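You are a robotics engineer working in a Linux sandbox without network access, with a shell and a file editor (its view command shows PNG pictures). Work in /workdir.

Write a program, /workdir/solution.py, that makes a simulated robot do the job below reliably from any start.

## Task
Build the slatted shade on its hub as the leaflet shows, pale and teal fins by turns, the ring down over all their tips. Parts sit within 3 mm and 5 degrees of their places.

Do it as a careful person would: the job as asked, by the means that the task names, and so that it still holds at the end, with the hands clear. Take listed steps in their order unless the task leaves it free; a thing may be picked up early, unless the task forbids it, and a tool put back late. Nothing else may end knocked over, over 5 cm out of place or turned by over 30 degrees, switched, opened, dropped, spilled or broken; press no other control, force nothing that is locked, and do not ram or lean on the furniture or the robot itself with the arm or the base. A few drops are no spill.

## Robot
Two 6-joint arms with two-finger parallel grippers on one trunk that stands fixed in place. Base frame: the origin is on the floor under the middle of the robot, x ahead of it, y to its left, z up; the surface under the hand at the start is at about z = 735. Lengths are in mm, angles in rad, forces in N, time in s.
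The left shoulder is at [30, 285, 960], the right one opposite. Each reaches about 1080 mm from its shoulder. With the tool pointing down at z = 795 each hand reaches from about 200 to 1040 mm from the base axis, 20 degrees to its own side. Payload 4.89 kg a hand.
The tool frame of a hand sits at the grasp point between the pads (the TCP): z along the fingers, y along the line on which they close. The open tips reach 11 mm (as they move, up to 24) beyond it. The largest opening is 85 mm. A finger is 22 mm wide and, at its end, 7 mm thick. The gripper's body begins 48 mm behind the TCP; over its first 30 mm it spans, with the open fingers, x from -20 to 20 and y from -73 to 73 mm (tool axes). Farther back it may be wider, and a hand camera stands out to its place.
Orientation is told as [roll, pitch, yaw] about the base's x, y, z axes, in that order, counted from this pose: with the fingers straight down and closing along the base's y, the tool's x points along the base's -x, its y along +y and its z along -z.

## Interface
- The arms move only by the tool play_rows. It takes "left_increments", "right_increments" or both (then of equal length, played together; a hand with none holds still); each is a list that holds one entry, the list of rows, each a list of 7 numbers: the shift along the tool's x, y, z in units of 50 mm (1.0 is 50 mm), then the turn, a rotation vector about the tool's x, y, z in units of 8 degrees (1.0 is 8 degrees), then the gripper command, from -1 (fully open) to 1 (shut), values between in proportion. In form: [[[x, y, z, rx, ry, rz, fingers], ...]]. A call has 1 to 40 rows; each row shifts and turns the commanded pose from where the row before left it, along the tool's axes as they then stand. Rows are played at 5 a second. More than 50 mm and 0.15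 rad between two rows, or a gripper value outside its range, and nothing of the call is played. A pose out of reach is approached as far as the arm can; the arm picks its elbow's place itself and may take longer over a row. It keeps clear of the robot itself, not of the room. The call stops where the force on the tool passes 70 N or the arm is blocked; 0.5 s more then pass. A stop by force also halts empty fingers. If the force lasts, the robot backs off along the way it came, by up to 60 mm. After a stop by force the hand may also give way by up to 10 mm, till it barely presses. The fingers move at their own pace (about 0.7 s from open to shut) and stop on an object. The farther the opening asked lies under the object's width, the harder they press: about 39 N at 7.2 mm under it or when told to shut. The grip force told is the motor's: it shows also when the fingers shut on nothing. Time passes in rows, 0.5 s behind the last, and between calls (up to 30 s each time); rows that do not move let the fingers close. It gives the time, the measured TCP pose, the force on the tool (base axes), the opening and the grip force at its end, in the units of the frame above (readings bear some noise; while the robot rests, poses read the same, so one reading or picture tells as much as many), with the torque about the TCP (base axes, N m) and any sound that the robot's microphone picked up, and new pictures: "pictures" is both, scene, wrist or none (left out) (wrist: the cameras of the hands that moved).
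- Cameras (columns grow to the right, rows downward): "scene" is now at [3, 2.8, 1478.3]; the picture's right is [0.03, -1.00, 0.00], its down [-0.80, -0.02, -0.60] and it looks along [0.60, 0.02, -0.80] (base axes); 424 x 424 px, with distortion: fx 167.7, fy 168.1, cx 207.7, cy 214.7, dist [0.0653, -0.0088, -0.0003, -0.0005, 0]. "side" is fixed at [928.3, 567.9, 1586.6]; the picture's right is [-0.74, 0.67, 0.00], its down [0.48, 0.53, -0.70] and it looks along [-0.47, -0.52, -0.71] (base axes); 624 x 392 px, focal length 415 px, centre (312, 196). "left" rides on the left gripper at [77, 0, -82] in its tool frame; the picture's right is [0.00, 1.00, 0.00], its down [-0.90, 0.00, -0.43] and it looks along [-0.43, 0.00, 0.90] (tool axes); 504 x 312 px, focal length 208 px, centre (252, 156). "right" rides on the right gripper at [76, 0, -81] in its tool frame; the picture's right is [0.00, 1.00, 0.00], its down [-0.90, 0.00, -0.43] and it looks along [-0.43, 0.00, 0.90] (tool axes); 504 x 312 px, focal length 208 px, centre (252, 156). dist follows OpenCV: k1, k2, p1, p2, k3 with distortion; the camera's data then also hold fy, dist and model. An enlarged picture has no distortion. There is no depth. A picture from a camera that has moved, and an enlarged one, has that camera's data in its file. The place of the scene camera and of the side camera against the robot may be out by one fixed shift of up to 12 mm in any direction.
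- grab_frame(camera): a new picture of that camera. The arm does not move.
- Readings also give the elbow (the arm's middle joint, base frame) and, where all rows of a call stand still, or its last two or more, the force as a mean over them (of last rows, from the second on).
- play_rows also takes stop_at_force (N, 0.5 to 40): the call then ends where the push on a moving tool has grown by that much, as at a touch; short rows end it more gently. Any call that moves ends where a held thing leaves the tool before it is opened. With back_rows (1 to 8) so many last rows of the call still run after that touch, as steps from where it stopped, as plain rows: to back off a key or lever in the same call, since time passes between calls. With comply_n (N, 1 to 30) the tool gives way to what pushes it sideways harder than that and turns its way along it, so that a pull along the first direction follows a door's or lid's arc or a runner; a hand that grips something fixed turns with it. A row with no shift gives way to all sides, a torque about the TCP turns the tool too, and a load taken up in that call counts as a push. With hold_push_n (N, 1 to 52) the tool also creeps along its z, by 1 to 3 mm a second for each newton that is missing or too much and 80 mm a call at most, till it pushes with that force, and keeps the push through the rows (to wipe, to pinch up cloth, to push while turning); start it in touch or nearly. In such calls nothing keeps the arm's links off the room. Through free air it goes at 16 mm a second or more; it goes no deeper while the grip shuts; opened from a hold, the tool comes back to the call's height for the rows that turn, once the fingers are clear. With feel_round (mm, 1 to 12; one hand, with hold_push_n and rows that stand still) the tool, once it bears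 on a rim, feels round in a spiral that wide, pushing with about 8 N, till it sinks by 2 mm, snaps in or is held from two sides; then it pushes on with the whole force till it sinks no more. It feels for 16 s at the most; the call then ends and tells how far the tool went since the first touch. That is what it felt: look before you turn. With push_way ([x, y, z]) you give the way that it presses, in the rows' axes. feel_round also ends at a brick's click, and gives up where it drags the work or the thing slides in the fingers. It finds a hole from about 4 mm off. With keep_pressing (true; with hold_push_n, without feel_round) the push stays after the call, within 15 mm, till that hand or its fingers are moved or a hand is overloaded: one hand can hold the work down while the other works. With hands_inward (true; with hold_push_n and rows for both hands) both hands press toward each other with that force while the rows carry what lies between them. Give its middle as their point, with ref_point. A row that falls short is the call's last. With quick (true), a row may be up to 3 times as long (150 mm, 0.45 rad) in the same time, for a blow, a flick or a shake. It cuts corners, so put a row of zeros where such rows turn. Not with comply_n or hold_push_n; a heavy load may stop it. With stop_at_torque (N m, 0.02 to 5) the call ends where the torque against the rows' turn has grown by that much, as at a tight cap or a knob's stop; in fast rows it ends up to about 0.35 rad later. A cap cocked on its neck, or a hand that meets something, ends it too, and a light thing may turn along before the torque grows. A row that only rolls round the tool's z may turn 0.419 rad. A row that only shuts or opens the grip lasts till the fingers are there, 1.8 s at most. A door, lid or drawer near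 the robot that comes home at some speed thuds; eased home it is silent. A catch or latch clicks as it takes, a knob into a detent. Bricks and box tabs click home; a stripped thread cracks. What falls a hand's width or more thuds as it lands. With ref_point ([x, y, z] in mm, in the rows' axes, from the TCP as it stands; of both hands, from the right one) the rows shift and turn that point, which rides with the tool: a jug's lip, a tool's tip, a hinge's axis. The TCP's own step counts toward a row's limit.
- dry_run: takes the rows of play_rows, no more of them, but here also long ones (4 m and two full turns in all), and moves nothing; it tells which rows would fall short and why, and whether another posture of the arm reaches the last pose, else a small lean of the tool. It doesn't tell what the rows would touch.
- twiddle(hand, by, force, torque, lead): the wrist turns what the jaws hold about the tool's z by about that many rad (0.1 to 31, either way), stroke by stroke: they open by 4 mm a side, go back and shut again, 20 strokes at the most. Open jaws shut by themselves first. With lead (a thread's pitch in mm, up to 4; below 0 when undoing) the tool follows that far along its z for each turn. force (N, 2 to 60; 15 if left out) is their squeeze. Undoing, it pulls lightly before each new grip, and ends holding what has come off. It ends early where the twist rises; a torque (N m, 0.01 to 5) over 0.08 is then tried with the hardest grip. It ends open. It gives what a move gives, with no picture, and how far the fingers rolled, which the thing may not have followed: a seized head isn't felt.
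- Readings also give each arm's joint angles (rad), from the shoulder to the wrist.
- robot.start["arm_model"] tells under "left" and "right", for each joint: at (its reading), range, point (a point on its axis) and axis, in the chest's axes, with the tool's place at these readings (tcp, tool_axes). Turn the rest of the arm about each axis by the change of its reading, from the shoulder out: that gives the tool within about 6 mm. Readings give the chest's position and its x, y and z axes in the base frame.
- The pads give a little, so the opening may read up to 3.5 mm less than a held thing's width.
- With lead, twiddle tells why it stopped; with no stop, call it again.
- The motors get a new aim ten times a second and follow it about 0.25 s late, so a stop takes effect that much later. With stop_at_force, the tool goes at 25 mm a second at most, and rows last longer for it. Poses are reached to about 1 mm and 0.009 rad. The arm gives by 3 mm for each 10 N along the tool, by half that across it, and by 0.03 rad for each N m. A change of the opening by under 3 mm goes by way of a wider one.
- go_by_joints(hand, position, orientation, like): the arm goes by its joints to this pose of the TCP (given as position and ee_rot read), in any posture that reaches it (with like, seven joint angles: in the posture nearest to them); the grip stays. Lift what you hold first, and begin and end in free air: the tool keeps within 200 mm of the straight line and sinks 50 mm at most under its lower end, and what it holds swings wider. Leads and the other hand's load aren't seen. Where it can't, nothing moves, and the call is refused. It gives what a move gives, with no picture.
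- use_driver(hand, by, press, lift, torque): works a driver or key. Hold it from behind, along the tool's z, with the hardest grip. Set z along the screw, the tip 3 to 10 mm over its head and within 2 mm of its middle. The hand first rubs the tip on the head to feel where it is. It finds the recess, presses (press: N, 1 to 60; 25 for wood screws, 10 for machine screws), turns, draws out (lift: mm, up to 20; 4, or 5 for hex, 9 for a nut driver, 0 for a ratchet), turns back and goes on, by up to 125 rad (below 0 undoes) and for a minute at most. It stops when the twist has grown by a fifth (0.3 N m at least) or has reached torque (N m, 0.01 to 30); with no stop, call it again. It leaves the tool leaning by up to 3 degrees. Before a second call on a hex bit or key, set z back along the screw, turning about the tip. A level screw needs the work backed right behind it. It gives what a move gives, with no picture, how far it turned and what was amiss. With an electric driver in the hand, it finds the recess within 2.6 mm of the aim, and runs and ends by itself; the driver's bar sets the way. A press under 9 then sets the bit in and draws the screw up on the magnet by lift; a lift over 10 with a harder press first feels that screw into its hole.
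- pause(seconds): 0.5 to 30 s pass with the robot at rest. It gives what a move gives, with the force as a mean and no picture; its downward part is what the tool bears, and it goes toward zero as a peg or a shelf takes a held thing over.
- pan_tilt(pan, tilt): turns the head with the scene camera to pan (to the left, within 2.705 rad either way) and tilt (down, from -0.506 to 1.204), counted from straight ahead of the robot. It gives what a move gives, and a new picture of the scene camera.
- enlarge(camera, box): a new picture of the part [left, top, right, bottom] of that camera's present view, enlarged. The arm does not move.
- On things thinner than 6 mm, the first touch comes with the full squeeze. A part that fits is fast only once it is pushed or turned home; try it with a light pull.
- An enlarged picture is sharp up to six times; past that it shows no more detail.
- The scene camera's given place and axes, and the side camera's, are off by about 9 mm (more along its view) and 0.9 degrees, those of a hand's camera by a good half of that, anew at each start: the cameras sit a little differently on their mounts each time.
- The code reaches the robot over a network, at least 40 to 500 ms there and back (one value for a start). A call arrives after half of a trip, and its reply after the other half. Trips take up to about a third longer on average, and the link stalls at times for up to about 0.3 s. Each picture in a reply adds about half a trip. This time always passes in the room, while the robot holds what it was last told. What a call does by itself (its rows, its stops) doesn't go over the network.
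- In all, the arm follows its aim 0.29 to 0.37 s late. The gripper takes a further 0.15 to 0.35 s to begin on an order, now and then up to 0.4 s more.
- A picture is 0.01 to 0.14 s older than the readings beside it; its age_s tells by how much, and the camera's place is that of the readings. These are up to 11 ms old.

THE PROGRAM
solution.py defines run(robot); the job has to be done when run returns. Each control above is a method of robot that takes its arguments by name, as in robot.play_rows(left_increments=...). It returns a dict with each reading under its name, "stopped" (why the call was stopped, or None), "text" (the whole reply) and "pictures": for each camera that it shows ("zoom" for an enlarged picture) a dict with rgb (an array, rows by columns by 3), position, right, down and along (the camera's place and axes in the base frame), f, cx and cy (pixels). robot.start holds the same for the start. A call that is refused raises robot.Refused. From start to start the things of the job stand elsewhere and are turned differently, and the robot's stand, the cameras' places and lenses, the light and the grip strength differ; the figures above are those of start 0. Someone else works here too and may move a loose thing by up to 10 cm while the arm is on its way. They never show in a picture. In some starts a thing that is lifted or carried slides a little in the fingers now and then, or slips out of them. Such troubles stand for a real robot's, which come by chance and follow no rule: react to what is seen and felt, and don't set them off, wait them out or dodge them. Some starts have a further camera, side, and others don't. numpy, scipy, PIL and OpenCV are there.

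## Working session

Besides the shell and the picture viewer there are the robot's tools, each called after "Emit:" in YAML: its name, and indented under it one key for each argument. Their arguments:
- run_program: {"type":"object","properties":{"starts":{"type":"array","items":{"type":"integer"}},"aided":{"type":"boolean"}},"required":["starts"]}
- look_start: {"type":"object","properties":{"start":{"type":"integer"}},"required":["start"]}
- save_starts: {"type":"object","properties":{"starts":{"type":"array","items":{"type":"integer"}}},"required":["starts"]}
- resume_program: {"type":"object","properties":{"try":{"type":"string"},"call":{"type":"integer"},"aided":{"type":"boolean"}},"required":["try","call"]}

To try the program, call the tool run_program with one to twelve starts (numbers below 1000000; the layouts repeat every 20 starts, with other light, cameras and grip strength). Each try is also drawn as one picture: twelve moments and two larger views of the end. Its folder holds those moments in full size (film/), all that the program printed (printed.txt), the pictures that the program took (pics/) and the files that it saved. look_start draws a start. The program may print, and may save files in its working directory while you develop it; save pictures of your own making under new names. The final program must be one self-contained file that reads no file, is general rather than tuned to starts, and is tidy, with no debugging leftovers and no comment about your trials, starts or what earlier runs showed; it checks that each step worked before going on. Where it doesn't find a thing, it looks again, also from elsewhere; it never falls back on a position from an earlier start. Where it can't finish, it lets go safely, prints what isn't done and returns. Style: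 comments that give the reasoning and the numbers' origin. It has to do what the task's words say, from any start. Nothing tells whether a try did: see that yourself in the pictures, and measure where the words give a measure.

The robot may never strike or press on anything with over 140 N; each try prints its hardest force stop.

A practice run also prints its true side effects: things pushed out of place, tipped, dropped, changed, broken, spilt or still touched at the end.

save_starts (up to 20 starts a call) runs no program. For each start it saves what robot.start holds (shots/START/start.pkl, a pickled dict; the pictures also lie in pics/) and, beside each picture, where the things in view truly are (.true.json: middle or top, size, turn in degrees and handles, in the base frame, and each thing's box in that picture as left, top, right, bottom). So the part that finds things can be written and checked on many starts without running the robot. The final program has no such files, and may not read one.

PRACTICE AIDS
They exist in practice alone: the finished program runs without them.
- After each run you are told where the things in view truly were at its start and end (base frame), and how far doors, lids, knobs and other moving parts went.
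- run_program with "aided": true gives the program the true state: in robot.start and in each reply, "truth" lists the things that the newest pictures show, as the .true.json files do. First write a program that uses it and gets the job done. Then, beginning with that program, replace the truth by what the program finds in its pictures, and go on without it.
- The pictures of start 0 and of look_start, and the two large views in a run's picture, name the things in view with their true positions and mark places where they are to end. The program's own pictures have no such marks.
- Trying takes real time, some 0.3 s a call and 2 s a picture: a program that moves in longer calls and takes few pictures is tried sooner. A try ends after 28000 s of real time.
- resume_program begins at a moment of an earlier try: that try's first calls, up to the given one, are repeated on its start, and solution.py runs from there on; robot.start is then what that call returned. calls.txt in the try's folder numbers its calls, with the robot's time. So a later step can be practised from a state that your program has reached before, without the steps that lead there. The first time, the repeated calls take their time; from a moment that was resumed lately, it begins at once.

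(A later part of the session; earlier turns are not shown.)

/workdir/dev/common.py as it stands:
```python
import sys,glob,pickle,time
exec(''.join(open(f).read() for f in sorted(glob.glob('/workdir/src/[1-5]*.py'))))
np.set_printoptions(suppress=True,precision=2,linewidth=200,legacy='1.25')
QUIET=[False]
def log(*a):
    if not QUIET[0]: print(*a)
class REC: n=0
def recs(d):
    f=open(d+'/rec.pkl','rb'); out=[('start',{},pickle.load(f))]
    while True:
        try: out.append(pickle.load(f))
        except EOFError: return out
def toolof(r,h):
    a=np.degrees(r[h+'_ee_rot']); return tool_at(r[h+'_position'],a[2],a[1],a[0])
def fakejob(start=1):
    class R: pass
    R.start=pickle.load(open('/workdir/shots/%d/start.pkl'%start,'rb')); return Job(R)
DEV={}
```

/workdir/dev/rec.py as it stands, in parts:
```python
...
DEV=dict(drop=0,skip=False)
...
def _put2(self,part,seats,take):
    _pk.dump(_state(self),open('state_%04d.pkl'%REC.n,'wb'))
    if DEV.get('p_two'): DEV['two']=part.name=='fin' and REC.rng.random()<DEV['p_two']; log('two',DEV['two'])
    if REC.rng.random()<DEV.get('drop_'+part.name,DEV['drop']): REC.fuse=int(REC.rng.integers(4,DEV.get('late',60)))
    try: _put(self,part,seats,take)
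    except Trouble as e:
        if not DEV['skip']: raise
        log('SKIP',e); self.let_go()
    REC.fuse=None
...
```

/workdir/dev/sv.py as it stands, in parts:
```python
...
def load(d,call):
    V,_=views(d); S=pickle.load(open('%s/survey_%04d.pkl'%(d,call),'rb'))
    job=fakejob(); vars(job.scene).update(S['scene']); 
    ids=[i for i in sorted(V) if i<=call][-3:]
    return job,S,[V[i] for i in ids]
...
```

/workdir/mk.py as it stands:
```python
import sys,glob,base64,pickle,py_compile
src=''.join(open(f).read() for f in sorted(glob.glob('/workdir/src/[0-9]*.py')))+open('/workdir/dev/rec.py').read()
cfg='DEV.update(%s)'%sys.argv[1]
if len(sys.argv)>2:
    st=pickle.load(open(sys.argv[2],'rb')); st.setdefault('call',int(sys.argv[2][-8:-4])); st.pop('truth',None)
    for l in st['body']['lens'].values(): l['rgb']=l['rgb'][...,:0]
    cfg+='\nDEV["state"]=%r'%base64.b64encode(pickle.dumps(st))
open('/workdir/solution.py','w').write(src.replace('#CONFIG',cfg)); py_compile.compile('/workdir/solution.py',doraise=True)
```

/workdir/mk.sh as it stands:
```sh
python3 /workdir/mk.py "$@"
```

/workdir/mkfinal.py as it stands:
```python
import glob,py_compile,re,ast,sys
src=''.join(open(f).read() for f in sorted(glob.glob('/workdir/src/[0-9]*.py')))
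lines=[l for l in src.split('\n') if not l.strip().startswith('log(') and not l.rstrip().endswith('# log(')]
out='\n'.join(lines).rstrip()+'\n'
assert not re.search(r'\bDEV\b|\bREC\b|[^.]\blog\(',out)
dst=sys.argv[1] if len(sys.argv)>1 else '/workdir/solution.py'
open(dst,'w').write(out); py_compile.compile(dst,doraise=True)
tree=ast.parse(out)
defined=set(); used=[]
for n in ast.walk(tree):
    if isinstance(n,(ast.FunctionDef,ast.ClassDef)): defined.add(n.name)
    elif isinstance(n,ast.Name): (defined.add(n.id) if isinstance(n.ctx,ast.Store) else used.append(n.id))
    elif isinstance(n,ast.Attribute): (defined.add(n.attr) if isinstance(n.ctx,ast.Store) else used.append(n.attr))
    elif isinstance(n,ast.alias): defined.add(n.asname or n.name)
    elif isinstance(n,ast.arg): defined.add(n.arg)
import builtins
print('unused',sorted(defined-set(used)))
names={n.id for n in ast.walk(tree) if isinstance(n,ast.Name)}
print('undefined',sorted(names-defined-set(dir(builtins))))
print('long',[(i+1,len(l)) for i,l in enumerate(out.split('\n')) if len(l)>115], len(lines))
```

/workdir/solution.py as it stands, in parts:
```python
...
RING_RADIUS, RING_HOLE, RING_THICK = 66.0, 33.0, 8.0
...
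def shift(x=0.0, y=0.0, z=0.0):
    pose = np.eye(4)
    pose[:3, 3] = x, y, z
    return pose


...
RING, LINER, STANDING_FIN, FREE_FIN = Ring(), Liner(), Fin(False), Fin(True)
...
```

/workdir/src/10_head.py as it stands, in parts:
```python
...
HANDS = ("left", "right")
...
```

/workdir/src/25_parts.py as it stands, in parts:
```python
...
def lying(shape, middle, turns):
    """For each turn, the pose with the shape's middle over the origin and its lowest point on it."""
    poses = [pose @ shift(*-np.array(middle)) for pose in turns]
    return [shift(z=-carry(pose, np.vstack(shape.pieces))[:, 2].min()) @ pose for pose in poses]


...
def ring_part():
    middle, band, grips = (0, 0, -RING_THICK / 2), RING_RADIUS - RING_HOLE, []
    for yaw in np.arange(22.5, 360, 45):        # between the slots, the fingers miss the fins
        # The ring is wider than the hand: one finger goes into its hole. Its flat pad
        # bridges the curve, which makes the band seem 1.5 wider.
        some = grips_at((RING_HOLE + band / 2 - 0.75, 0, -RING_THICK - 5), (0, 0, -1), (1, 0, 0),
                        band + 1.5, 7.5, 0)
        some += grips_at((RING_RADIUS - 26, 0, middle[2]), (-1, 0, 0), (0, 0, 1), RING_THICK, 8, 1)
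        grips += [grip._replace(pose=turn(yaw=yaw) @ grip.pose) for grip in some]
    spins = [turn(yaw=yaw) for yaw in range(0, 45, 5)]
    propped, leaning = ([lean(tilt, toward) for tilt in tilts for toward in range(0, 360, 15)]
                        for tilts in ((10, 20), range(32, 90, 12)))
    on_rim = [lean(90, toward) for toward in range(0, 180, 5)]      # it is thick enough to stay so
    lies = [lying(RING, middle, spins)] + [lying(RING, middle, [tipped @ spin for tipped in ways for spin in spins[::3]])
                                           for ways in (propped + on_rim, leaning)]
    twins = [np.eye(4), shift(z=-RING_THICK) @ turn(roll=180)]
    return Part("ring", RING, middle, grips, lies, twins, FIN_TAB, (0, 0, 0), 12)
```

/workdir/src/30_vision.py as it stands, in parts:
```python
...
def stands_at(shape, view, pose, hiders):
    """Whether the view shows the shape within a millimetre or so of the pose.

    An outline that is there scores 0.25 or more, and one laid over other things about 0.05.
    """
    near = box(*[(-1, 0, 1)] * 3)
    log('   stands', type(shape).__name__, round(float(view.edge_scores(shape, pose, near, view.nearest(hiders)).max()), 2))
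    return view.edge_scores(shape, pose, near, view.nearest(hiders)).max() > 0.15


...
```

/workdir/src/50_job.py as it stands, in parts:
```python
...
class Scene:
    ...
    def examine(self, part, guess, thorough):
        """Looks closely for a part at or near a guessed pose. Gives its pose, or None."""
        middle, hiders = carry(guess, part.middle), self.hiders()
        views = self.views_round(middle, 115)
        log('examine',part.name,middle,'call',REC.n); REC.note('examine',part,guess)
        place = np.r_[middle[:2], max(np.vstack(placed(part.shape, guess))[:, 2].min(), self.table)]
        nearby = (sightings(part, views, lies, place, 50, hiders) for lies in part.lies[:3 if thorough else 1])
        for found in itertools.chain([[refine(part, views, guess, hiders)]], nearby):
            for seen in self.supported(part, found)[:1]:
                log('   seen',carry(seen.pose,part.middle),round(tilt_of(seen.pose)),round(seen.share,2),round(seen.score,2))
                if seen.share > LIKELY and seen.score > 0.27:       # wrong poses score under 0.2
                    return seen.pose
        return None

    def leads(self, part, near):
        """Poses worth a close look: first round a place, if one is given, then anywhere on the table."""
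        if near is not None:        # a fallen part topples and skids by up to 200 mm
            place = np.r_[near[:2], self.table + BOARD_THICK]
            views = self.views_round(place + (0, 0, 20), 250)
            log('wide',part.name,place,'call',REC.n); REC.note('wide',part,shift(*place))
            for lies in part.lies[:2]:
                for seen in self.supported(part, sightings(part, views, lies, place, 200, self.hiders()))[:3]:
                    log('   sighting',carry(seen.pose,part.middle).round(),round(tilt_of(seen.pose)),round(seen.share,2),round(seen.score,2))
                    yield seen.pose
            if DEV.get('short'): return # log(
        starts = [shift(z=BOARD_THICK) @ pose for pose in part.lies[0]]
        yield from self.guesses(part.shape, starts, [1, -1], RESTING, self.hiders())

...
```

```bash
cd /workdir; cat runs/026_start109/log.txt | cut -c1-200; python3 mkfinal.py
```

```text
near [ 769.7 -259.5 1063. ]
examine ring [ 776.12 -259.84  759.38] call 335
      truth [('slotted oak ring', [785.0, -248.0, 810.0], -170.0, 90)]
   seen [ 781.63 -260.74  749.79] 9 0.09 0.03
   seen [ 806.25 -294.15  750.46] 4 0.1 0.02
   seen [ 785.31 -248.23  809.85] 90 0.75 0.31
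== liner call 335
== ring call 335
plan right [ 792.41 -246.92  873.41] [-0.03  6.48 10.28] passes 1 extra 0 w 8.0 24.0 back 0.0
   stands Ring 0.36
   at grip [ 0.79  0.42 -0.81] False
gripped 8.0 20.9 [-0.4 -0.3 -0.4] t 775.5 call 339
in hand right [ 1.83  0.    0.18  0.68 -1.06  0.  ] 0.59 w 8.0
in hand right [ 0.77  0.   -0.09  0.04  0.3  -0.  ] 0.68 w 8.0
in hand right [ 0.35  0.    0.16  0.4   0.3  -0.  ] 0.68 w 8.0
meet 49.88228458921451 [ 45.02   0.   -25.  ] [-35.14  30.19  10.54]
   at grip [-0.05 -0.28 -0.93] False
gripped 34.7 20.9 [ 0.4 -0.7  1. ] t 817.3 call 353
hub right [725.29  23.12 756.5 ] 39.22 0.55
in hand left [-0.15 -0.22 -0.4  -0.21  0.39 -0.21] 0.81 w 34.7
  down [ 0.27 -0.1   0.8 ] 0.29 F [ 0.1 -0.2  0.8] t 851.6
   stands Ring 0.38
real time 219.86925864219666 cpu 22.387700602
unused ['_', '__init__', 'run']
undefined ['trouble']
long [(427, 121)] 1559
```

```bash
cd /workdir; python3 - <<'E'
p='src/25_parts.py'; s=open(p).read()
old=s[s.index("    lies = [lying(RING, middle, spins)] + ["):s.index("    twins = [np.eye(4), shift(z=-RING_THICK)")]
new='''    lies = [lying(RING, middle, spins)]
    for ways in (propped + on_rim, leaning):
        lies.append(lying(RING, middle, [tipped @ spin for tipped in ways for spin in spins[::3]]))
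'''
s=s.replace(old,new); open(p,'w').write(s)
E
python3 mkfinal.py; cp solution.py old/final_b.py
cat runs/0{15,16,17,18,19,20,21,22,23,26}_*/log.txt | awk '/^examine/{n=$2} /^   seen/{print n,$(NF-1),$NF}' | sort -k1,1 -k3,3n | awk '{a[$1]=a[$1]" "$2"/"$3} END{for(k in a) print k":"a[k]}' | cut -c1-3500; ls runs/021_*/state_*.pkl | awk -F/ '{a[$2]=$3} END{for(k in a) print k,a[k]}'
```

```text
unused ['_', '__init__', 'run']
undefined ['trouble']
long [] 1560
liner: 0.13/0.03 0.14/0.03 0.17/0.03 0.1/0.04 0.08/0.05 0.09/0.05 0.18/0.06 0.16/0.07 0.18/0.07 0.19/0.07 0.24/0.07 0.06/0.08 0.07/0.08 0.14/0.08 0.17/0.08 0.24/0.08 0.24/0.08 0.23/0.1 0.24/0.1 0.33/0.12 0.29/0.13 0.75/0.31 0.5/0.35 0.67/0.35 0.69/0.35 0.56/0.36 0.62/0.36 0.65/0.36 0.67/0.36 0.67/0.36 0.78/0.37 0.63/0.38 0.64/0.38 0.66/0.38 0.67/0.38 0.67/0.38 0.78/0.38 0.66/0.39 0.69/0.39 0.69/0.39 0.72/0.39 0.75/0.39 0.65/0.4 0.67/0.4 0.69/0.4 0.72/0.4 0.8/0.4 0.71/0.41 0.72/0.41 0.87/0.41 0.73/0.43 0.83/0.44 0.84/0.45 0.91/0.45
ring: 0.08/0.01 0.1/0.02 0.09/0.03 0.15/0.03 0.11/0.04 0.13/0.06 0.16/0.06 0.14/0.07 0.22/0.1 0.31/0.17 0.75/0.31 0.97/0.49 0.97/0.49 0.99/0.5 0.98/0.52 0.98/0.52 0.98/0.52 0.98/0.52 0.98/0.52 0.99/0.52 0.99/0.52 0.99/0.52 0.99/0.52 0.99/0.52 0.99/0.52 0.99/0.52 0.99/0.52 0.99/0.52 1.0/0.52 0.98/0.53 0.98/0.53 0.98/0.53 0.98/0.53 0.98/0.53 0.99/0.53 0.99/0.53 0.99/0.53 0.99/0.53 0.99/0.53 0.99/0.53
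fin: 0.17/0.02 0.18/0.02 0.19/0.02 0.17/0.03 0.14/0.04 0.19/0.05 0.2/0.05 0.18/0.07 0.22/0.07 0.31/0.09 0.33/0.09 0.36/0.09 0.53/0.09 0.22/0.1 0.41/0.1 0.39/0.11 0.26/0.12 0.37/0.12 0.38/0.12 0.31/0.13 0.37/0.13 0.3/0.14 0.37/0.14 0.38/0.14 0.33/0.15 0.38/0.15 0.39/0.15 0.44/0.15 0.38/0.16 0.44/0.16 0.35/0.17 0.45/0.18 0.44/0.19 0.39/0.2 0.5/0.2 0.6/0.2 0.52/0.22 0.52/0.22 0.67/0.31 0.75/0.33 0.69/0.34 0.77/0.34 0.65/0.35 0.71/0.35 0.72/0.35 0.72/0.35 0.73/0.35 0.59/0.36 0.62/0.36 0.68/0.36 0.7/0.36 0.71/0.36 0.72/0.36 0.81/0.36 0.61/0.37 0.72/0.37 0.72/0.37 0.74/0.37 0.74/0.37 0.74/0.37 0.74/0.37 0.75/0.37 0.76/0.37 0.78/0.37 0.62/0.38 0.66/0.38 0.68/0.38 0.7/0.38 0.7/0.38 0.71/0.38 0.79/0.38 0.8/0.38 0.89/0.38 0.7/0.39 0.71/0.39 0.76/0.39 0.77/0.39 0.68/0.4 0.7/0.4 0.79/0.45 0.73/0.46 0.75/0.46
021_start5 state_0282.pkl
021_start7 state_0111.pkl
021_start8 state_0288.pkl
021_start9 state_0507.pkl
021_start1 state_0398.pkl
021_start2 state_0324.pkl
021_start3 state_0372.pkl
021_start4 state_0324.pkl
```

Emit:
run_program:
  starts: [124,126]

```text
start 124: the program ran to its end; ended at 1090 s after 386 calls; force stops 0; side effects: none; picture: runs/027_start124/film.png
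truly, at the start (base frame, mm): slotted oak hub middle [591.0, 22.0, 750.0], turned 129.0 degrees; pale fin middle [563.0, 401.0, 821.0], turned 0.0 degrees; teal fin middle [563.0, 337.0, 821.0], turned 0.0 degrees; pale fin middle [563.0, 209.0, 821.0], turned 0.0 degrees; teal fin middle [563.0, 273.0, 821.0], turned 0.0 degrees; pale fin middle [563.0, -287.0, 821.0], turned 0.0 degrees; teal fin middle [563.0, -159.0, 821.0], turned 0.0 degrees; pale fin middle [563.0, -223.0, 821.0], turned 0.0 degrees; teal fin middle [563.0, -351.0, 821.0], turned 0.0 degrees; linen liner middle [652.0, 378.0, 796.0], turned 180.0 degrees; slotted oak ring middle [696.0, -255.0, 760.0], turned -90.0 degrees; ring board middle [636.0, -255.0, 747.0], turned -90.0 degrees; liner board middle [636.0, 305.0, 747.0], turned -90.0 degrees
truly, at the end (base frame, mm): slotted oak hub middle [591.0, 22.0, 750.0], turned 129.0 degrees; pale fin middle [643.0, 64.0, 819.0], turned 39.0 degrees; teal fin middle [583.0, -45.0, 819.0], turned -96.0 degrees; pale fin middle [538.0, -20.0, 819.0], turned -141.0 degrees; teal fin middle [598.0, 88.0, 819.0], turned 83.0 degrees; pale fin middle [549.0, 75.0, 819.0], turned 128.0 degrees; teal fin middle [657.0, 15.0, 819.0], turned -6.0 degrees; pale fin middle [633.0, -31.0, 819.0], turned -51.0 degrees; teal fin middle [524.0, 30.0, 819.0], turned 173.0 degrees; linen liner middle [590.0, 22.0, 809.0], turned 159.0 degrees; slotted oak ring middle [591.0, 22.0, 886.0], turned -52.0 degrees
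The shade is built.

start 126: the program ran to its end; ended at 666 s after 287 calls; force stops 0; side effects: none; picture: runs/027_start126/film.png
truly, at the start (base frame, mm): slotted oak hub middle [579.0, 33.0, 750.0], turned -82.0 degrees; pale fin middle [563.0, 401.0, 821.0], turned 0.0 degrees; teal fin middle [563.0, 337.0, 821.0], turned 0.0 degrees; pale fin middle [563.0, 209.0, 821.0], turned 0.0 degrees; teal fin middle [563.0, 273.0, 821.0], turned 0.0 degrees; pale fin middle [565.0, -292.0, 821.0], turned 0.0 degrees; teal fin middle [565.0, -164.0, 821.0], turned 0.0 degrees; pale fin middle [565.0, -228.0, 821.0], turned 0.0 degrees; teal fin middle [565.0, -356.0, 821.0], turned 0.0 degrees; linen liner middle [771.0, 294.0, 796.0], turned -102.0 degrees; slotted oak ring middle [698.0, -260.0, 760.0], turned -90.0 degrees; ring board middle [638.0, -260.0, 747.0], turned -90.0 degrees; liner board middle [636.0, 305.0, 747.0], turned -90.0 degrees
truly, at the end (base frame, mm): slotted oak hub middle [579.0, 33.0, 750.0], turned -82.0 degrees; pale fin middle [645.0, 43.0, 819.0], turned 8.0 degrees; teal fin middle [619.0, 88.0, 819.0], turned 53.0 degrees; pale fin middle [512.0, 24.0, 819.0], turned -171.0 degrees; teal fin middle [538.0, -20.0, 819.0], turned -126.0 degrees; pale fin middle [569.0, 100.0, 819.0], turned 99.0 degrees; teal fin middle [633.0, -7.0, 819.0], turned -37.0 degrees; pale fin middle [588.0, -33.0, 819.0], turned -82.0 degrees; teal fin middle [525.0, 74.0, 819.0], turned 143.0 degrees; linen liner middle [578.0, 33.0, 809.0], turned -112.0 degrees; slotted oak ring middle [579.0, 34.0, 886.0], turned -126.0 degrees
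The shade is built.
```

```bash
cd /workdir; python3 - <<'E'
p='dev/rec.py'; s=open(p).read()
s=s.replace("REC.fuse=int(REC.rng.integers(4,DEV.get('late',60)))","REC.fuse=DEV.get('fuse') or int(REC.rng.integers(4,DEV.get('late',60)))")
open(p,'w').write(s)
p='src/50_job.py'; s=open(p).read()
s=s.replace("# wrong poses score under 0.2","# wrong poses reach 0.22, true ones 0.3")
open(p,'w').write(s)
E
grep -n "== ring" runs/021_*/log.txt; grep -c . runs/027_start124/calls.txt; grep -n pause runs/027_start124/calls.txt
python3 - <<'E'
import sys; sys.path.insert(0,'/workdir/dev')
from common import *
R=recs('/workdir/runs/021_start5'); tot=0
for i in range(283,len(R)):
    n,k,o=R[i]
    for h in HANDS:
        if h+'_increments' in k:
            m=sum(any(abs(v)>1e-6 for v in r[:6]) for r in k[h+'_increments'][0])
            print(i,h,m,o[h+'_position'],o[h+'_width'])
E
sh mk.sh "short=True,drop_ring=1,fuse=26" runs/021_start5/state_0282.pkl
```

```text
runs/021_start1/log.txt:149:== ring call 398
runs/021_start2/log.txt:132:== ring call 324
runs/021_start3/log.txt:146:== ring call 372
runs/021_start4/log.txt:125:== ring call 324
runs/021_start5/log.txt:112:== ring call 282
runs/021_start9/log.txt:226:== ring call 507
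386
125:125 319.2 s pause
264:264 727.3 s pause
283 right 12 [677.3, -260.4, 843.2] 50.4
285 right 14 [677.7, -260.6, 777.9] 50.4
286 right 1 [677.9, -259.4, 778.0] 50.4
287 right 0 [677.5, -260.1, 778.4] 35.2
288 right 3 [677.9, -259.2, 798.5] 35.2
289 right 3 [677.9, -258.5, 868.7] 35.2
290 right 9 [693.6, -346.7, 1060.3] 35.2
291 left 12 [677.5, -69.6, 1019.8] 84.6
293 left 14 [498.4, 340.0, 1179.1] 84.6
294 right 9 [655.6, -20.7, 963.3] 35.2
296 right 9 [656.0, -19.3, 921.0] 35.2
297 right 10 [656.9, -19.5, 904.4] 35.2
298 right 0 [656.8, -19.5, 904.4] 49.4
299 right 5 [656.7, -19.2, 969.1] 49.4
300 right 8 [637.2, -41.8, 1065.1] 85.2
302 right 9 [498.7, -338.9, 1180.8] 85.2
```

Emit:
resume_program:
  try: "021_start5"
  call: 282
  aided: true

```text
start 5: the program ran to its end; ended at 627 s after 0 calls; force stops 0; side effects: none; picture: runs/028_start5/film.png
truly, at the start (base frame, mm): slotted oak hub middle [674.0, -66.0, 750.0], turned -90.0 degrees; pale fin middle [563.0, 351.0, 821.0], turned 0.0 degrees; teal fin middle [563.0, 287.0, 821.0], turned 0.0 degrees; pale fin middle [563.0, 159.0, 821.0], turned 0.0 degrees; teal fin middle [563.0, 223.0, 821.0], turned 0.0 degrees; pale fin middle [563.0, -337.0, 821.0], turned 0.0 degrees; teal fin middle [563.0, -209.0, 821.0], turned 0.0 degrees; pale fin middle [563.0, -273.0, 821.0], turned 0.0 degrees; teal fin middle [563.0, -401.0, 821.0], turned 0.0 degrees; linen liner middle [750.0, 234.0, 796.0], turned 168.0 degrees; slotted oak ring middle [696.0, -305.0, 760.0], turned -90.0 degrees; ring board middle [636.0, -305.0, 747.0], turned -90.0 degrees; liner board middle [636.0, 255.0, 747.0], turned -90.0 degrees; slatted shade leaflet middle [962.0, 49.0, 868.0],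 turned -86.0 degrees
truly, at the end (base frame, mm): slotted oak hub middle [674.0, -66.0, 750.0], turned -90.0 degrees; pale fin middle [674.0, 2.0, 819.0], turned 90.0 degrees; teal fin middle [722.0, -18.0, 819.0], turned 45.0 degrees; pale fin middle [608.0, -66.0, 819.0], turned -180.0 degrees; teal fin middle [627.0, -113.0, 819.0], turned -135.0 degrees; pale fin middle [742.0, -66.0, 819.0], turned 0.0 degrees; teal fin middle [627.0, -18.0, 819.0], turned 135.0 degrees; pale fin middle [675.0, -133.0, 819.0], turned -90.0 degrees; teal fin middle [722.0, -113.0, 819.0], turned -45.0 degrees; linen liner middle [675.0, -66.0, 809.0], turned 168.0 degrees; slotted oak ring middle [696.0, -305.0, 760.0], turned -90.0 degrees; ring board middle [636.0, -305.0, 747.0], turned -90.0 degrees; slatted shade leaflet middle [962.0, 49.0, 868.0], turned -86.0 degrees; liner board middle [641.0, 255.0, 747.0], turned -91.0 degrees
EXC
```

```bash
cd /workdir; cat runs/$(ls runs | tail -1)/log.txt | cut -c1-200
```

```text
== liner call 282
== ring call 282
Traceback (most recent call last):
  File "solution.py", line 1650, in run
    exec(DEV.get('do','JOB.build()'))
    ~~~~^^^^^^^^^^^^^^^^^^^^^^^^^^^^^
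  File "<string>", line 1, in <module>
  File "solution.py", line 1574, in build
    self.put_loose(self.ring, turned(shift(z=FIN_HIGH + RING_THICK), range(0, 360, 45)))
    ~~~~~~~~~~~~~~^^^^^^^^^^^^^^^^^^^^^^^^^^^^^^^^^^^^^^^^^^^^^^^^^^^^^^^^^^^^^^^^^^^^^^
  File "solution.py", line 1638, in <lambda>
    Job.put_loose=lambda self,part,seats: _pl(self,part,seats) if part.name in self.undone else None
                                          ~~~^^^^^^^^^^^^^^^^^
  File "solution.py", line 1534, in put_loose
    self.put(part, seats, partial(self.take_loose, part, self.scene.loose.pop(part.name)))
                                                         ~~~~~~~~~~~~~~~~~~~~^^^^^^^^^^^
KeyError: 'ring'

real time 0.37871813774108887 cpu 1.080429265
```

```bash
cd /workdir; python3 - <<'E'
import pickle,glob
for s in (1,2,3,4,5,9):
    fs=sorted(glob.glob(f'runs/021_start{s}/state_*.pkl'))
    st=pickle.load(open(fs[-1],'rb')); pr=pickle.load(open(fs[-2],'rb'))
    st['scene']['loose']=pr['scene']['loose']; o=fs[-1].replace('state_','ring_'); pickle.dump(st,open(o,'wb')); print(o,st['undone'])
E
sh mk.sh "short=True,drop_ring=1,fuse=26" runs/021_start5/ring_0282.pkl
```

```text
runs/021_start1/ring_0398.pkl ['ring']
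runs/021_start2/ring_0324.pkl ['ring']
runs/021_start3/ring_0372.pkl ['ring']
runs/021_start4/ring_0324.pkl ['ring']
runs/021_start5/ring_0282.pkl ['ring']
runs/021_start9/ring_0507.pkl ['ring']
```

Emit:
resume_program:
  try: "021_start5"
  call: 282
  aided: true

```text
start 5: the program ran to its end; ended at 690 s after 24 calls; force stops 0; side effects: none; picture: runs/029_start5/film.png
truly, at the start (base frame, mm): slotted oak hub middle [674.0, -66.0, 750.0], turned -90.0 degrees; pale fin middle [563.0, 351.0, 821.0], turned 0.0 degrees; teal fin middle [563.0, 287.0, 821.0], turned 0.0 degrees; pale fin middle [563.0, 159.0, 821.0], turned 0.0 degrees; teal fin middle [563.0, 223.0, 821.0], turned 0.0 degrees; pale fin middle [563.0, -337.0, 821.0], turned 0.0 degrees; teal fin middle [563.0, -209.0, 821.0], turned 0.0 degrees; pale fin middle [563.0, -273.0, 821.0], turned 0.0 degrees; teal fin middle [563.0, -401.0, 821.0], turned 0.0 degrees; linen liner middle [750.0, 234.0, 796.0], turned 168.0 degrees; slotted oak ring middle [696.0, -305.0, 760.0], turned -90.0 degrees; ring board middle [636.0, -305.0, 747.0], turned -90.0 degrees; liner board middle [636.0, 255.0, 747.0], turned -90.0 degrees; slatted shade leaflet middle [962.0, 49.0, 868.0], turned -86.0 degrees
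truly, at the end (base frame, mm): slotted oak hub middle [674.0, -66.0, 750.0], turned -90.0 degrees; pale fin middle [674.0, 2.0, 819.0], turned 90.0 degrees; teal fin middle [722.0, -18.0, 819.0], turned 45.0 degrees; pale fin middle [608.0, -66.0, 819.0], turned -180.0 degrees; teal fin middle [627.0, -113.0, 819.0], turned -135.0 degrees; pale fin middle [742.0, -66.0, 819.0], turned 0.0 degrees; teal fin middle [627.0, -18.0, 819.0], turned 135.0 degrees; pale fin middle [675.0, -133.0, 819.0], turned -89.0 degrees; teal fin middle [722.0, -113.0, 819.0], turned -45.0 degrees; linen liner middle [675.0, -66.0, 809.0], turned 168.0 degrees; slotted oak ring middle [674.0, -66.0, 886.0], turned -135.0 degrees
DONE
```

```bash
cd /workdir; cat runs/$(ls runs | tail -1)/log.txt | cut -c1-200; sh mk.sh "short=True,drop_ring=1,fuse=21" runs/021_start5/ring_0282.pkl
```

```text
== liner call 282
== ring call 282
plan right [ 677.53 -259.75  776.75] [-0.06  0.17 22.41] passes 0 extra 0 w 34.5 50.5 back 3.4
   stands Ring 0.5
   at grip [-0.03  0.15  1.25] False
gripped 34.9 24.1 [-1.1 -0.8  2.8] t 637.2 call 286
hub left [674.22 -65.52 756.7 ] 0.05 0.57
in hand right [ 0.31 -0.45  1.78 -0.14 -0.2  -0.04] 0.81 w 34.9
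INJECT drop in row 2 of 10 from [692.4 -19.4 961.5]
SLIPPED [693.4 -20.  934.6] t 659.4 call 295
examine ring [674.22 -65.52 884.7 ] call 305
      truth [('slotted oak ring', [674.0, -66.0, 886.0], -135.0, 0)]
   seen [674.2  -65.64 885.69] 0 0.74 0.35
real time 79.62767958641052 cpu 2.093756
```

Emit:
resume_program:
  try: "021_start5"
  call: 282
  aided: true

```text
start 5: the program ran to its end; ended at 801 s after 54 calls; force stops 0; side effects: none; picture: runs/030_start5/film.png
truly, at the start (base frame, mm): slotted oak hub middle [674.0, -66.0, 750.0], turned -90.0 degrees; pale fin middle [563.0, 351.0, 821.0], turned 0.0 degrees; teal fin middle [563.0, 287.0, 821.0], turned 0.0 degrees; pale fin middle [563.0, 159.0, 821.0], turned 0.0 degrees; teal fin middle [563.0, 223.0, 821.0], turned 0.0 degrees; pale fin middle [563.0, -337.0, 821.0], turned 0.0 degrees; teal fin middle [563.0, -209.0, 821.0], turned 0.0 degrees; pale fin middle [563.0, -273.0, 821.0], turned 0.0 degrees; teal fin middle [563.0, -401.0, 821.0], turned 0.0 degrees; linen liner middle [750.0, 234.0, 796.0], turned 168.0 degrees; slotted oak ring middle [696.0, -305.0, 760.0], turned -90.0 degrees; ring board middle [636.0, -305.0, 747.0], turned -90.0 degrees; liner board middle [636.0, 255.0, 747.0], turned -90.0 degrees; slatted shade leaflet middle [962.0, 49.0, 868.0], turned -86.0 degrees
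truly, at the end (base frame, mm): slotted oak hub middle [674.0, -65.0, 750.0], turned -90.0 degrees; pale fin middle [674.0, 2.0, 819.0], turned 90.0 degrees; teal fin middle [722.0, -18.0, 819.0], turned 45.0 degrees; pale fin middle [608.0, -66.0, 819.0], turned -180.0 degrees; teal fin middle [627.0, -113.0, 819.0], turned -135.0 degrees; pale fin middle [742.0, -65.0, 819.0], turned 0.0 degrees; teal fin middle [627.0, -18.0, 819.0], turned 135.0 degrees; pale fin middle [674.0, -132.0, 819.0], turned -90.0 degrees; teal fin middle [722.0, -113.0, 819.0], turned -45.0 degrees; linen liner middle [675.0, -66.0, 809.0], turned 168.0 degrees; slotted oak ring middle [675.0, -65.0, 886.0], turned -180.0 degrees
DONE
```

```bash
cd /workdir; cat runs/$(ls runs | tail -1)/log.txt | cut -c1-200
```

```text
== liner call 282
== ring call 282
plan right [ 677.53 -259.75  776.75] [-0.06  0.17 22.41] passes 0 extra 0 w 34.5 50.5 back 3.4
   stands Ring 0.5
   at grip [-0.03  0.15  0.85] False
gripped 34.9 24.1 [-0.4 -0.9  2.2] t 637.2 call 286
hub left [674.32 -65.82 756.7 ] 0.05 0.56
INJECT drop in row 6 of 14 from [ 694.  -345.7 1060.3]
   [293] heard: thud
SLIPPED [694.2 -20.7 962. ] t 656.3 call 293
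examine ring [674.32 -65.82 884.7 ] call 303
      truth [('slotted oak ring', [679.0, -214.0, 754.0], 142.0, 173)]
   seen [674.36 -68.11 884.64] 6 0.14 0.02
   seen [669.47 -66.39 890.55] 4 0.13 0.04
   seen [689.39 -22.61 931.79] 90 0.13 0.06
   seen [687.44 -37.56 934.71] 59 0.15 0.09
wide ring [694.2 -20.7 743.7] call 309
      truth [('slotted oak ring', [679.0, -214.0, 754.0], 142.0, 173)]
   sighting [ 679. -213.  754.] 7 0.93 0.25
examine ring [ 678.76 -213.31  753.95] call 315
      truth [('slotted oak ring', [679.0, -214.0, 754.0], 142.0, 173)]
   seen [ 679.3  -213.92  753.42] 7 0.97 0.47
plan right [ 665.94 -258.74  772.79] [ -6.89  -1.95 -15.79] passes 0 extra 0 w 34.5 50.5 back 0.0
   stands Ring 0.49
   at grip [ 1.66  1.24 -1.39] False
gripped 34.2 23.6 [ 0.8 -0.5  0.1] t 765.1 call 320
hub left [674.24 -65.26 756.7 ] -0.08 0.56
in hand right [-0.01 -0.73 -1.   -0.04 -0.28 -0.36] 0.83 w 34.2
  down [ 1.2  -0.    1.13] 0.5 F [0.3 0.2 0.6] t 789.7
   stands Ring 0.4
real time 269.8770685195923 cpu 46.975596276
```

```bash
cd /workdir; sh mk.sh "short=True,drop_ring=1,fuse=23" runs/021_start5/ring_0282.pkl
```

```text
(no output)
```

Emit:
resume_program:
  try: "021_start5"
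  call: 282
  aided: true

```text
start 5: the program ran to its end; ended at 732 s after 43 calls; force stops 0; side effects: none; picture: runs/031_start5/film.png
truly, at the start (base frame, mm): slotted oak hub middle [674.0, -66.0, 750.0], turned -90.0 degrees; pale fin middle [563.0, 351.0, 821.0], turned 0.0 degrees; teal fin middle [563.0, 287.0, 821.0], turned 0.0 degrees; pale fin middle [563.0, 159.0, 821.0], turned 0.0 degrees; teal fin middle [563.0, 223.0, 821.0], turned 0.0 degrees; pale fin middle [563.0, -337.0, 821.0], turned 0.0 degrees; teal fin middle [563.0, -209.0, 821.0], turned 0.0 degrees; pale fin middle [563.0, -273.0, 821.0], turned 0.0 degrees; teal fin middle [563.0, -401.0, 821.0], turned 0.0 degrees; linen liner middle [750.0, 234.0, 796.0], turned 168.0 degrees; slotted oak ring middle [696.0, -305.0, 760.0], turned -90.0 degrees; ring board middle [636.0, -305.0, 747.0], turned -90.0 degrees; liner board middle [636.0, 255.0, 747.0], turned -90.0 degrees; slatted shade leaflet middle [962.0, 49.0, 868.0], turned -86.0 degrees
truly, at the end (base frame, mm): slotted oak hub middle [674.0, -66.0, 750.0], turned -90.0 degrees; pale fin middle [675.0, 2.0, 819.0], turned 90.0 degrees; teal fin middle [722.0, -18.0, 819.0], turned 45.0 degrees; pale fin middle [608.0, -66.0, 819.0], turned -180.0 degrees; teal fin middle [627.0, -113.0, 819.0], turned -135.0 degrees; pale fin middle [742.0, -65.0, 819.0], turned 0.0 degrees; teal fin middle [627.0, -18.0, 819.0], turned 135.0 degrees; pale fin middle [675.0, -133.0, 819.0], turned -90.0 degrees; teal fin middle [722.0, -113.0, 819.0], turned -45.0 degrees; linen liner middle [675.0, -66.0, 809.0], turned 168.0 degrees; slotted oak ring middle [674.0, -65.0, 886.0], turned -90.0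 degrees
DONE
```

```bash
cd /workdir; cat runs/$(ls runs | tail -1)/log.txt | cut -c1-200
```

```text
== liner call 282
== ring call 282
plan right [ 677.53 -259.75  776.75] [-0.06  0.17 22.41] passes 0 extra 0 w 34.5 50.5 back 3.4
   stands Ring 0.49
   at grip [-0.23 -0.25  1.05] False
gripped 34.9 24.1 [-0.2 -0.8  3. ] t 637.1 call 286
hub left [674.48 -65.89 756.7 ] 0.06 0.59
INJECT drop in row 8 of 16 from [ 693.8 -345.5 1060. ]
SLIPPED [693.1 -20.  961.6] t 656.6 call 293
examine ring [674.48 -65.89 884.7 ] call 303
      truth [('slotted oak ring', [671.0, -75.0, 898.0], -130.0, 0)]
   seen [671.47 -74.93 897.75] 0 0.86 0.45
plan right [686.39 -28.53 911.41] [  0.04   0.05 -17.81] passes 0 extra 0 w 34.5 50.5 back 0.0
   stands Ring 0.39
   at grip [ 0.41 -0.07  0.09] False
gripped 34.6 23.7 [-0.1 -0.2  0.2] t 694.5 call 307
hub left [674.18 -65.51 756.7 ] -0.06 0.56
in hand right [ 2.8  -0.63  2.04 -0.85  0.3  -3.12] 0.84 w 34.2
  down [ 0.27 -0.21  0.89] 0.26 F [-0.1 -0.5  0.6] t 721.0
   stands Ring 0.39
real time 153.4670433998108 cpu 2.139874591
```

```bash
cd /workdir; python3 mkfinal.py; ls shots | tr '\n' ' '; python3 - <<'E'
import json,glob,cv2,numpy as np
ims=[]
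for s in range(20):
    best=None
    for f in glob.glob(f'shots/{s}/pics/*.true.json'):
        t=json.load(open(f))
        t=t if isinstance(t,list) else t.get('things',t.get('truth',[]))
        for e in t:
            if 'leaflet' in e['name']:
                b=e['box']; a=(b[2]-b[0])*(b[3]-b[1])
                if best is None or a>best[0]: best=(a,f,b)
    if best is None: print(s,'none'); continue
    im=cv2.imread(best[1].replace('.true.json','.png')); b=[int(max(v,0)) for v in best[2]]
    c=cv2.resize(im[b[1]:b[3],b[0]:b[2]],(300,260),interpolation=cv2.INTER_CUBIC); cv2.putText(c,str(s)+best[1][-16:-10],(5,20),0,0.6,(0,0,255),2); ims.append(c)
while len(ims)%5: ims.append(np.zeros_like(ims[0]))
cv2.imwrite('/tmp/a.png',np.vstack([np.hstack(ims[i:i+5]) for i in range(0,len(ims),5)]))
E
```

```text
unused ['_', '__init__', 'run']
undefined ['trouble']
long [] 1560
0 1 10 11 12 13 14 15 16 17 18 19 2 3 4 5 6 7 8 9 1 none
3 none
4 none
6 none
8 none
9 none
10 none
11 none
12 none
13 none
14 none
15 none
16 none
19 none
```

View /tmp/a.png

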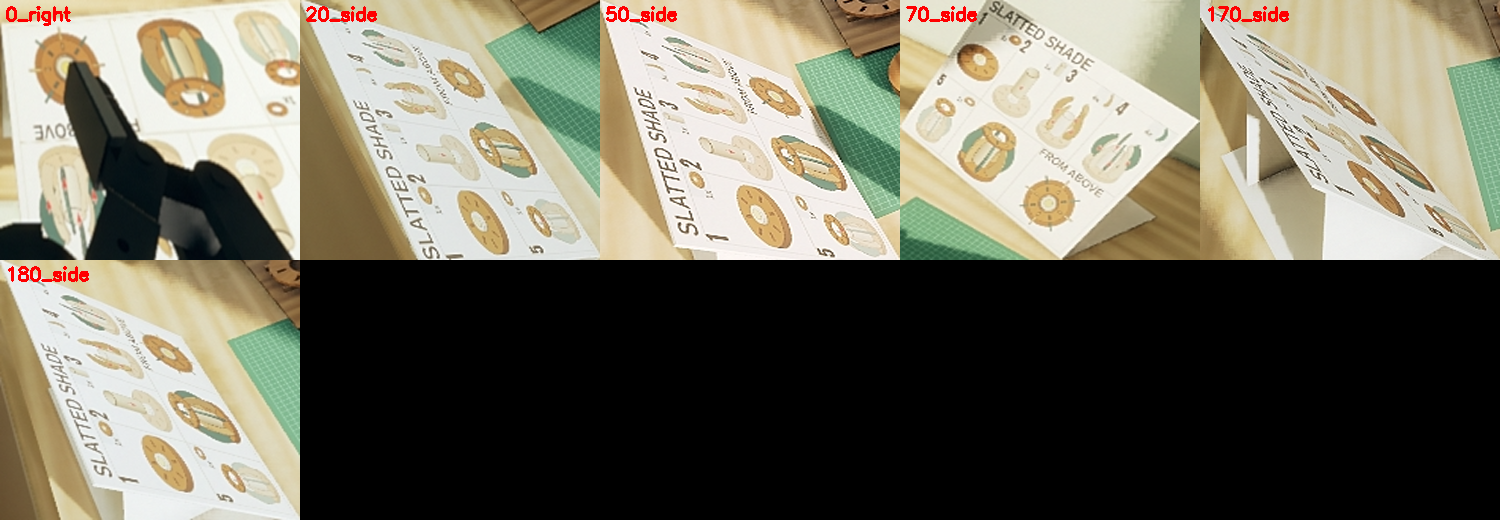

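```bash
cd /workdir; python3 - <<'E'
p='src/50_job.py'; s=open(p).read()
s=s.replace("seen.score > 0.27:       # wrong poses reach 0.22, true ones 0.3","seen.score > 0.27:       # half of what crisp edges give")
s=s.replace("# a fallen part topples and skids by up to 200 mm","# a part that falls 300 mm may skid some 200")
open(p,'w').write(s)
p='src/30_vision.py'; s=open(p).read()
s=s.replace("An outline that is there scores 0.25 or more, and one laid over other things about 0.05.","An outline on crisp edges scores 0.5, half hidden 0.25, and laid over other things about 0.05.")
open(p,'w').write(s)
E
python3 mkfinal.py; cp solution.py old/final_c.py; grep -n -E "#" solution.py | sed -E 's/^([0-9]+):[^#]*#/\1 #/' | grep -v -- '-----' | cut -c1-130
```

```text
unused ['_', '__init__', 'run']
undefined ['trouble']
long [] 1560
22 # The kit, measured in close-ups with a calibrated hand camera.
23 # as told; the hub's measured top refines it
25 # radius of a slot's middle, its length and width as seen
29 # a rack's top over the table, and from fin to fin
32 # FIN_HIGH: from shoulder to shoulder
33 # the tabs' spans, outward from the foot's middle
106 # the tool's axes with the fingers straight down
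114 # A shape's edges(eye) gives the marks that show from a place in its own frame, one row
115 # each: a point on an edge, the edge's direction, the way across it, and whether the far
116 # side of that way is known to be the brighter one (1) or not (0).
117 # Its pieces are convex sets of points, which serve to tell what it hides.
162 # Where the side wall shows, its two edges are too easily mistaken for each other.
180 # within 15 degrees of edge-on, only the near wall shows
198 # the two lines where the sight grazes the wall
237 # An edge is part of the silhouette where just one of its two faces looks at the eye.
312 # for the errors of sight and arm
327 # a convex piece's underside is the highest of its downward faces
337 # pose: the tool's, in the part's frame. width: what the pads close on. spare: how much less
338 # deep the tips may go. passes: how often the part must change hands before it can be set on the hub.
340 # lies: the ways to lie level, to be propped on something low, and to lean on something tall.
341 # twins: turns that leave it the same. lead: how far above its seat it enters its joint, with
342 # its point `nose`. press: the push that shows it to be home.
369 # the outline's centroid
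370 # The last grip is on the neck, nearly over the centroid, so that the weight does not turn it.
375 # A frame on the fin's midline: x square to its edges, z along them.
377 # Flat pads, 22 wide, bridge the hollow and meet the tapering edges with their corners.
381 # 2: the fingers cover the neck
385 # On a propped fin, a hand that stays more upright reaches deeper on both sides.
401 # Over the top, the pads' whole length lies on the wall; from the side, the top stays free.
416 # between the slots, the fingers miss the fins
417 # The ring is wider than the hand: one finger goes into its hole. Its flat pad
418 # bridges the curve, which makes the band seem 1.5 wider.
426 # it is thick enough to stay so
445 # edge directions that the coarse search tells apart
450 # counted in pixel indices
498 # wood grain and noise stay under 0.04
532 # A true edge changes the colour across the mark more than along it (both per half pixel).
548 # within a tile the outline keeps its look
568 # per pixel
583 # How freely a fit may move a shape along and about its own axes (mm and rad; 0 holds it).
587 # in the tool's axes: what flat pads leave open
588 # a fin held by its edges may also tip between them
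609 # Cauchy loss
658 # an edge's map is some 2.3 pixels wide
709 # the width of what a hand is carrying
753 # Rows count on from the last aim, not from the reached pose, unless the call broke off.
760 # late word of a slip that the opening had already shown
838 # Shares of an outline that lie on edges. Chance gives about 0.25, a near miss up to 0.4.
840 # TCP height at which empty fingers clear the standing fins by 40 mm
841 # the same for the foot of a held fin
842 # so high over its seat, a fin's foot clears the others' tips by 30 mm
843 # a plane whose x and y are the base's x and z
844 # Distance, yaw, pitch, roll and offset aside: turns tell the camera's place from the hub's, leans
845 # and distances tell its angle from its place, and offsets tell its twist from the hub's.
848 # Where to try a part after each measuring: at first just where it should fit, later round that too.
884 # name of the liner or ring: its pose on the table
885 # hand: pose of its rack
886 # hand: {place in the rack: colour}
887 # the hands whose boards may bear the ring's rails
889 # those of the hub that hold a fin
935 # a view is good from wherever it is taken
972 # the camera's six, then the hub's shift and turn
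980 # the errors as told
997 # a hub that was moved between views shows here
1011 # The head camera's given place is off too; its guesses improve once it agrees on the hub.
1021 # empty slots and the rim are crisp: a true fit scores near 1
1023 # the fins hide much of each other: it scores about 0.6
1054 # the guess may be one fin out
1102 # half of what crisp edges give
1108 # a part that falls 300 mm may skid some 200
1135 # the pose of the last part before it was taken
1166 # a thin fin is safest taken by its faces, and 35 mm from its foot
1183 # The tips swing forward as they close, so the open and the closed hand both need room.
1220 # it slides down a step, never up
1221 # the table ends soon after
1227 # Tips that press on a face which falls away ahead of them slide off it.
1231 # The hand leans ahead, so that the tips trail, or aside, away from tall things.
1268 # the tips are still over a standing fin's
1293 # holding the push has moved the arm's own aim
1307 # the rack is where it was, so the fin leans or has fallen
1309 # toward the belly, away from the table's edge
1325 # out from under the bellies
1394 # The ring blocks its own hand's view of the hub, but that hand sees the ring well.
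1402 # the ring's seat is itself among the tips
1495 # till it has come to rest
```

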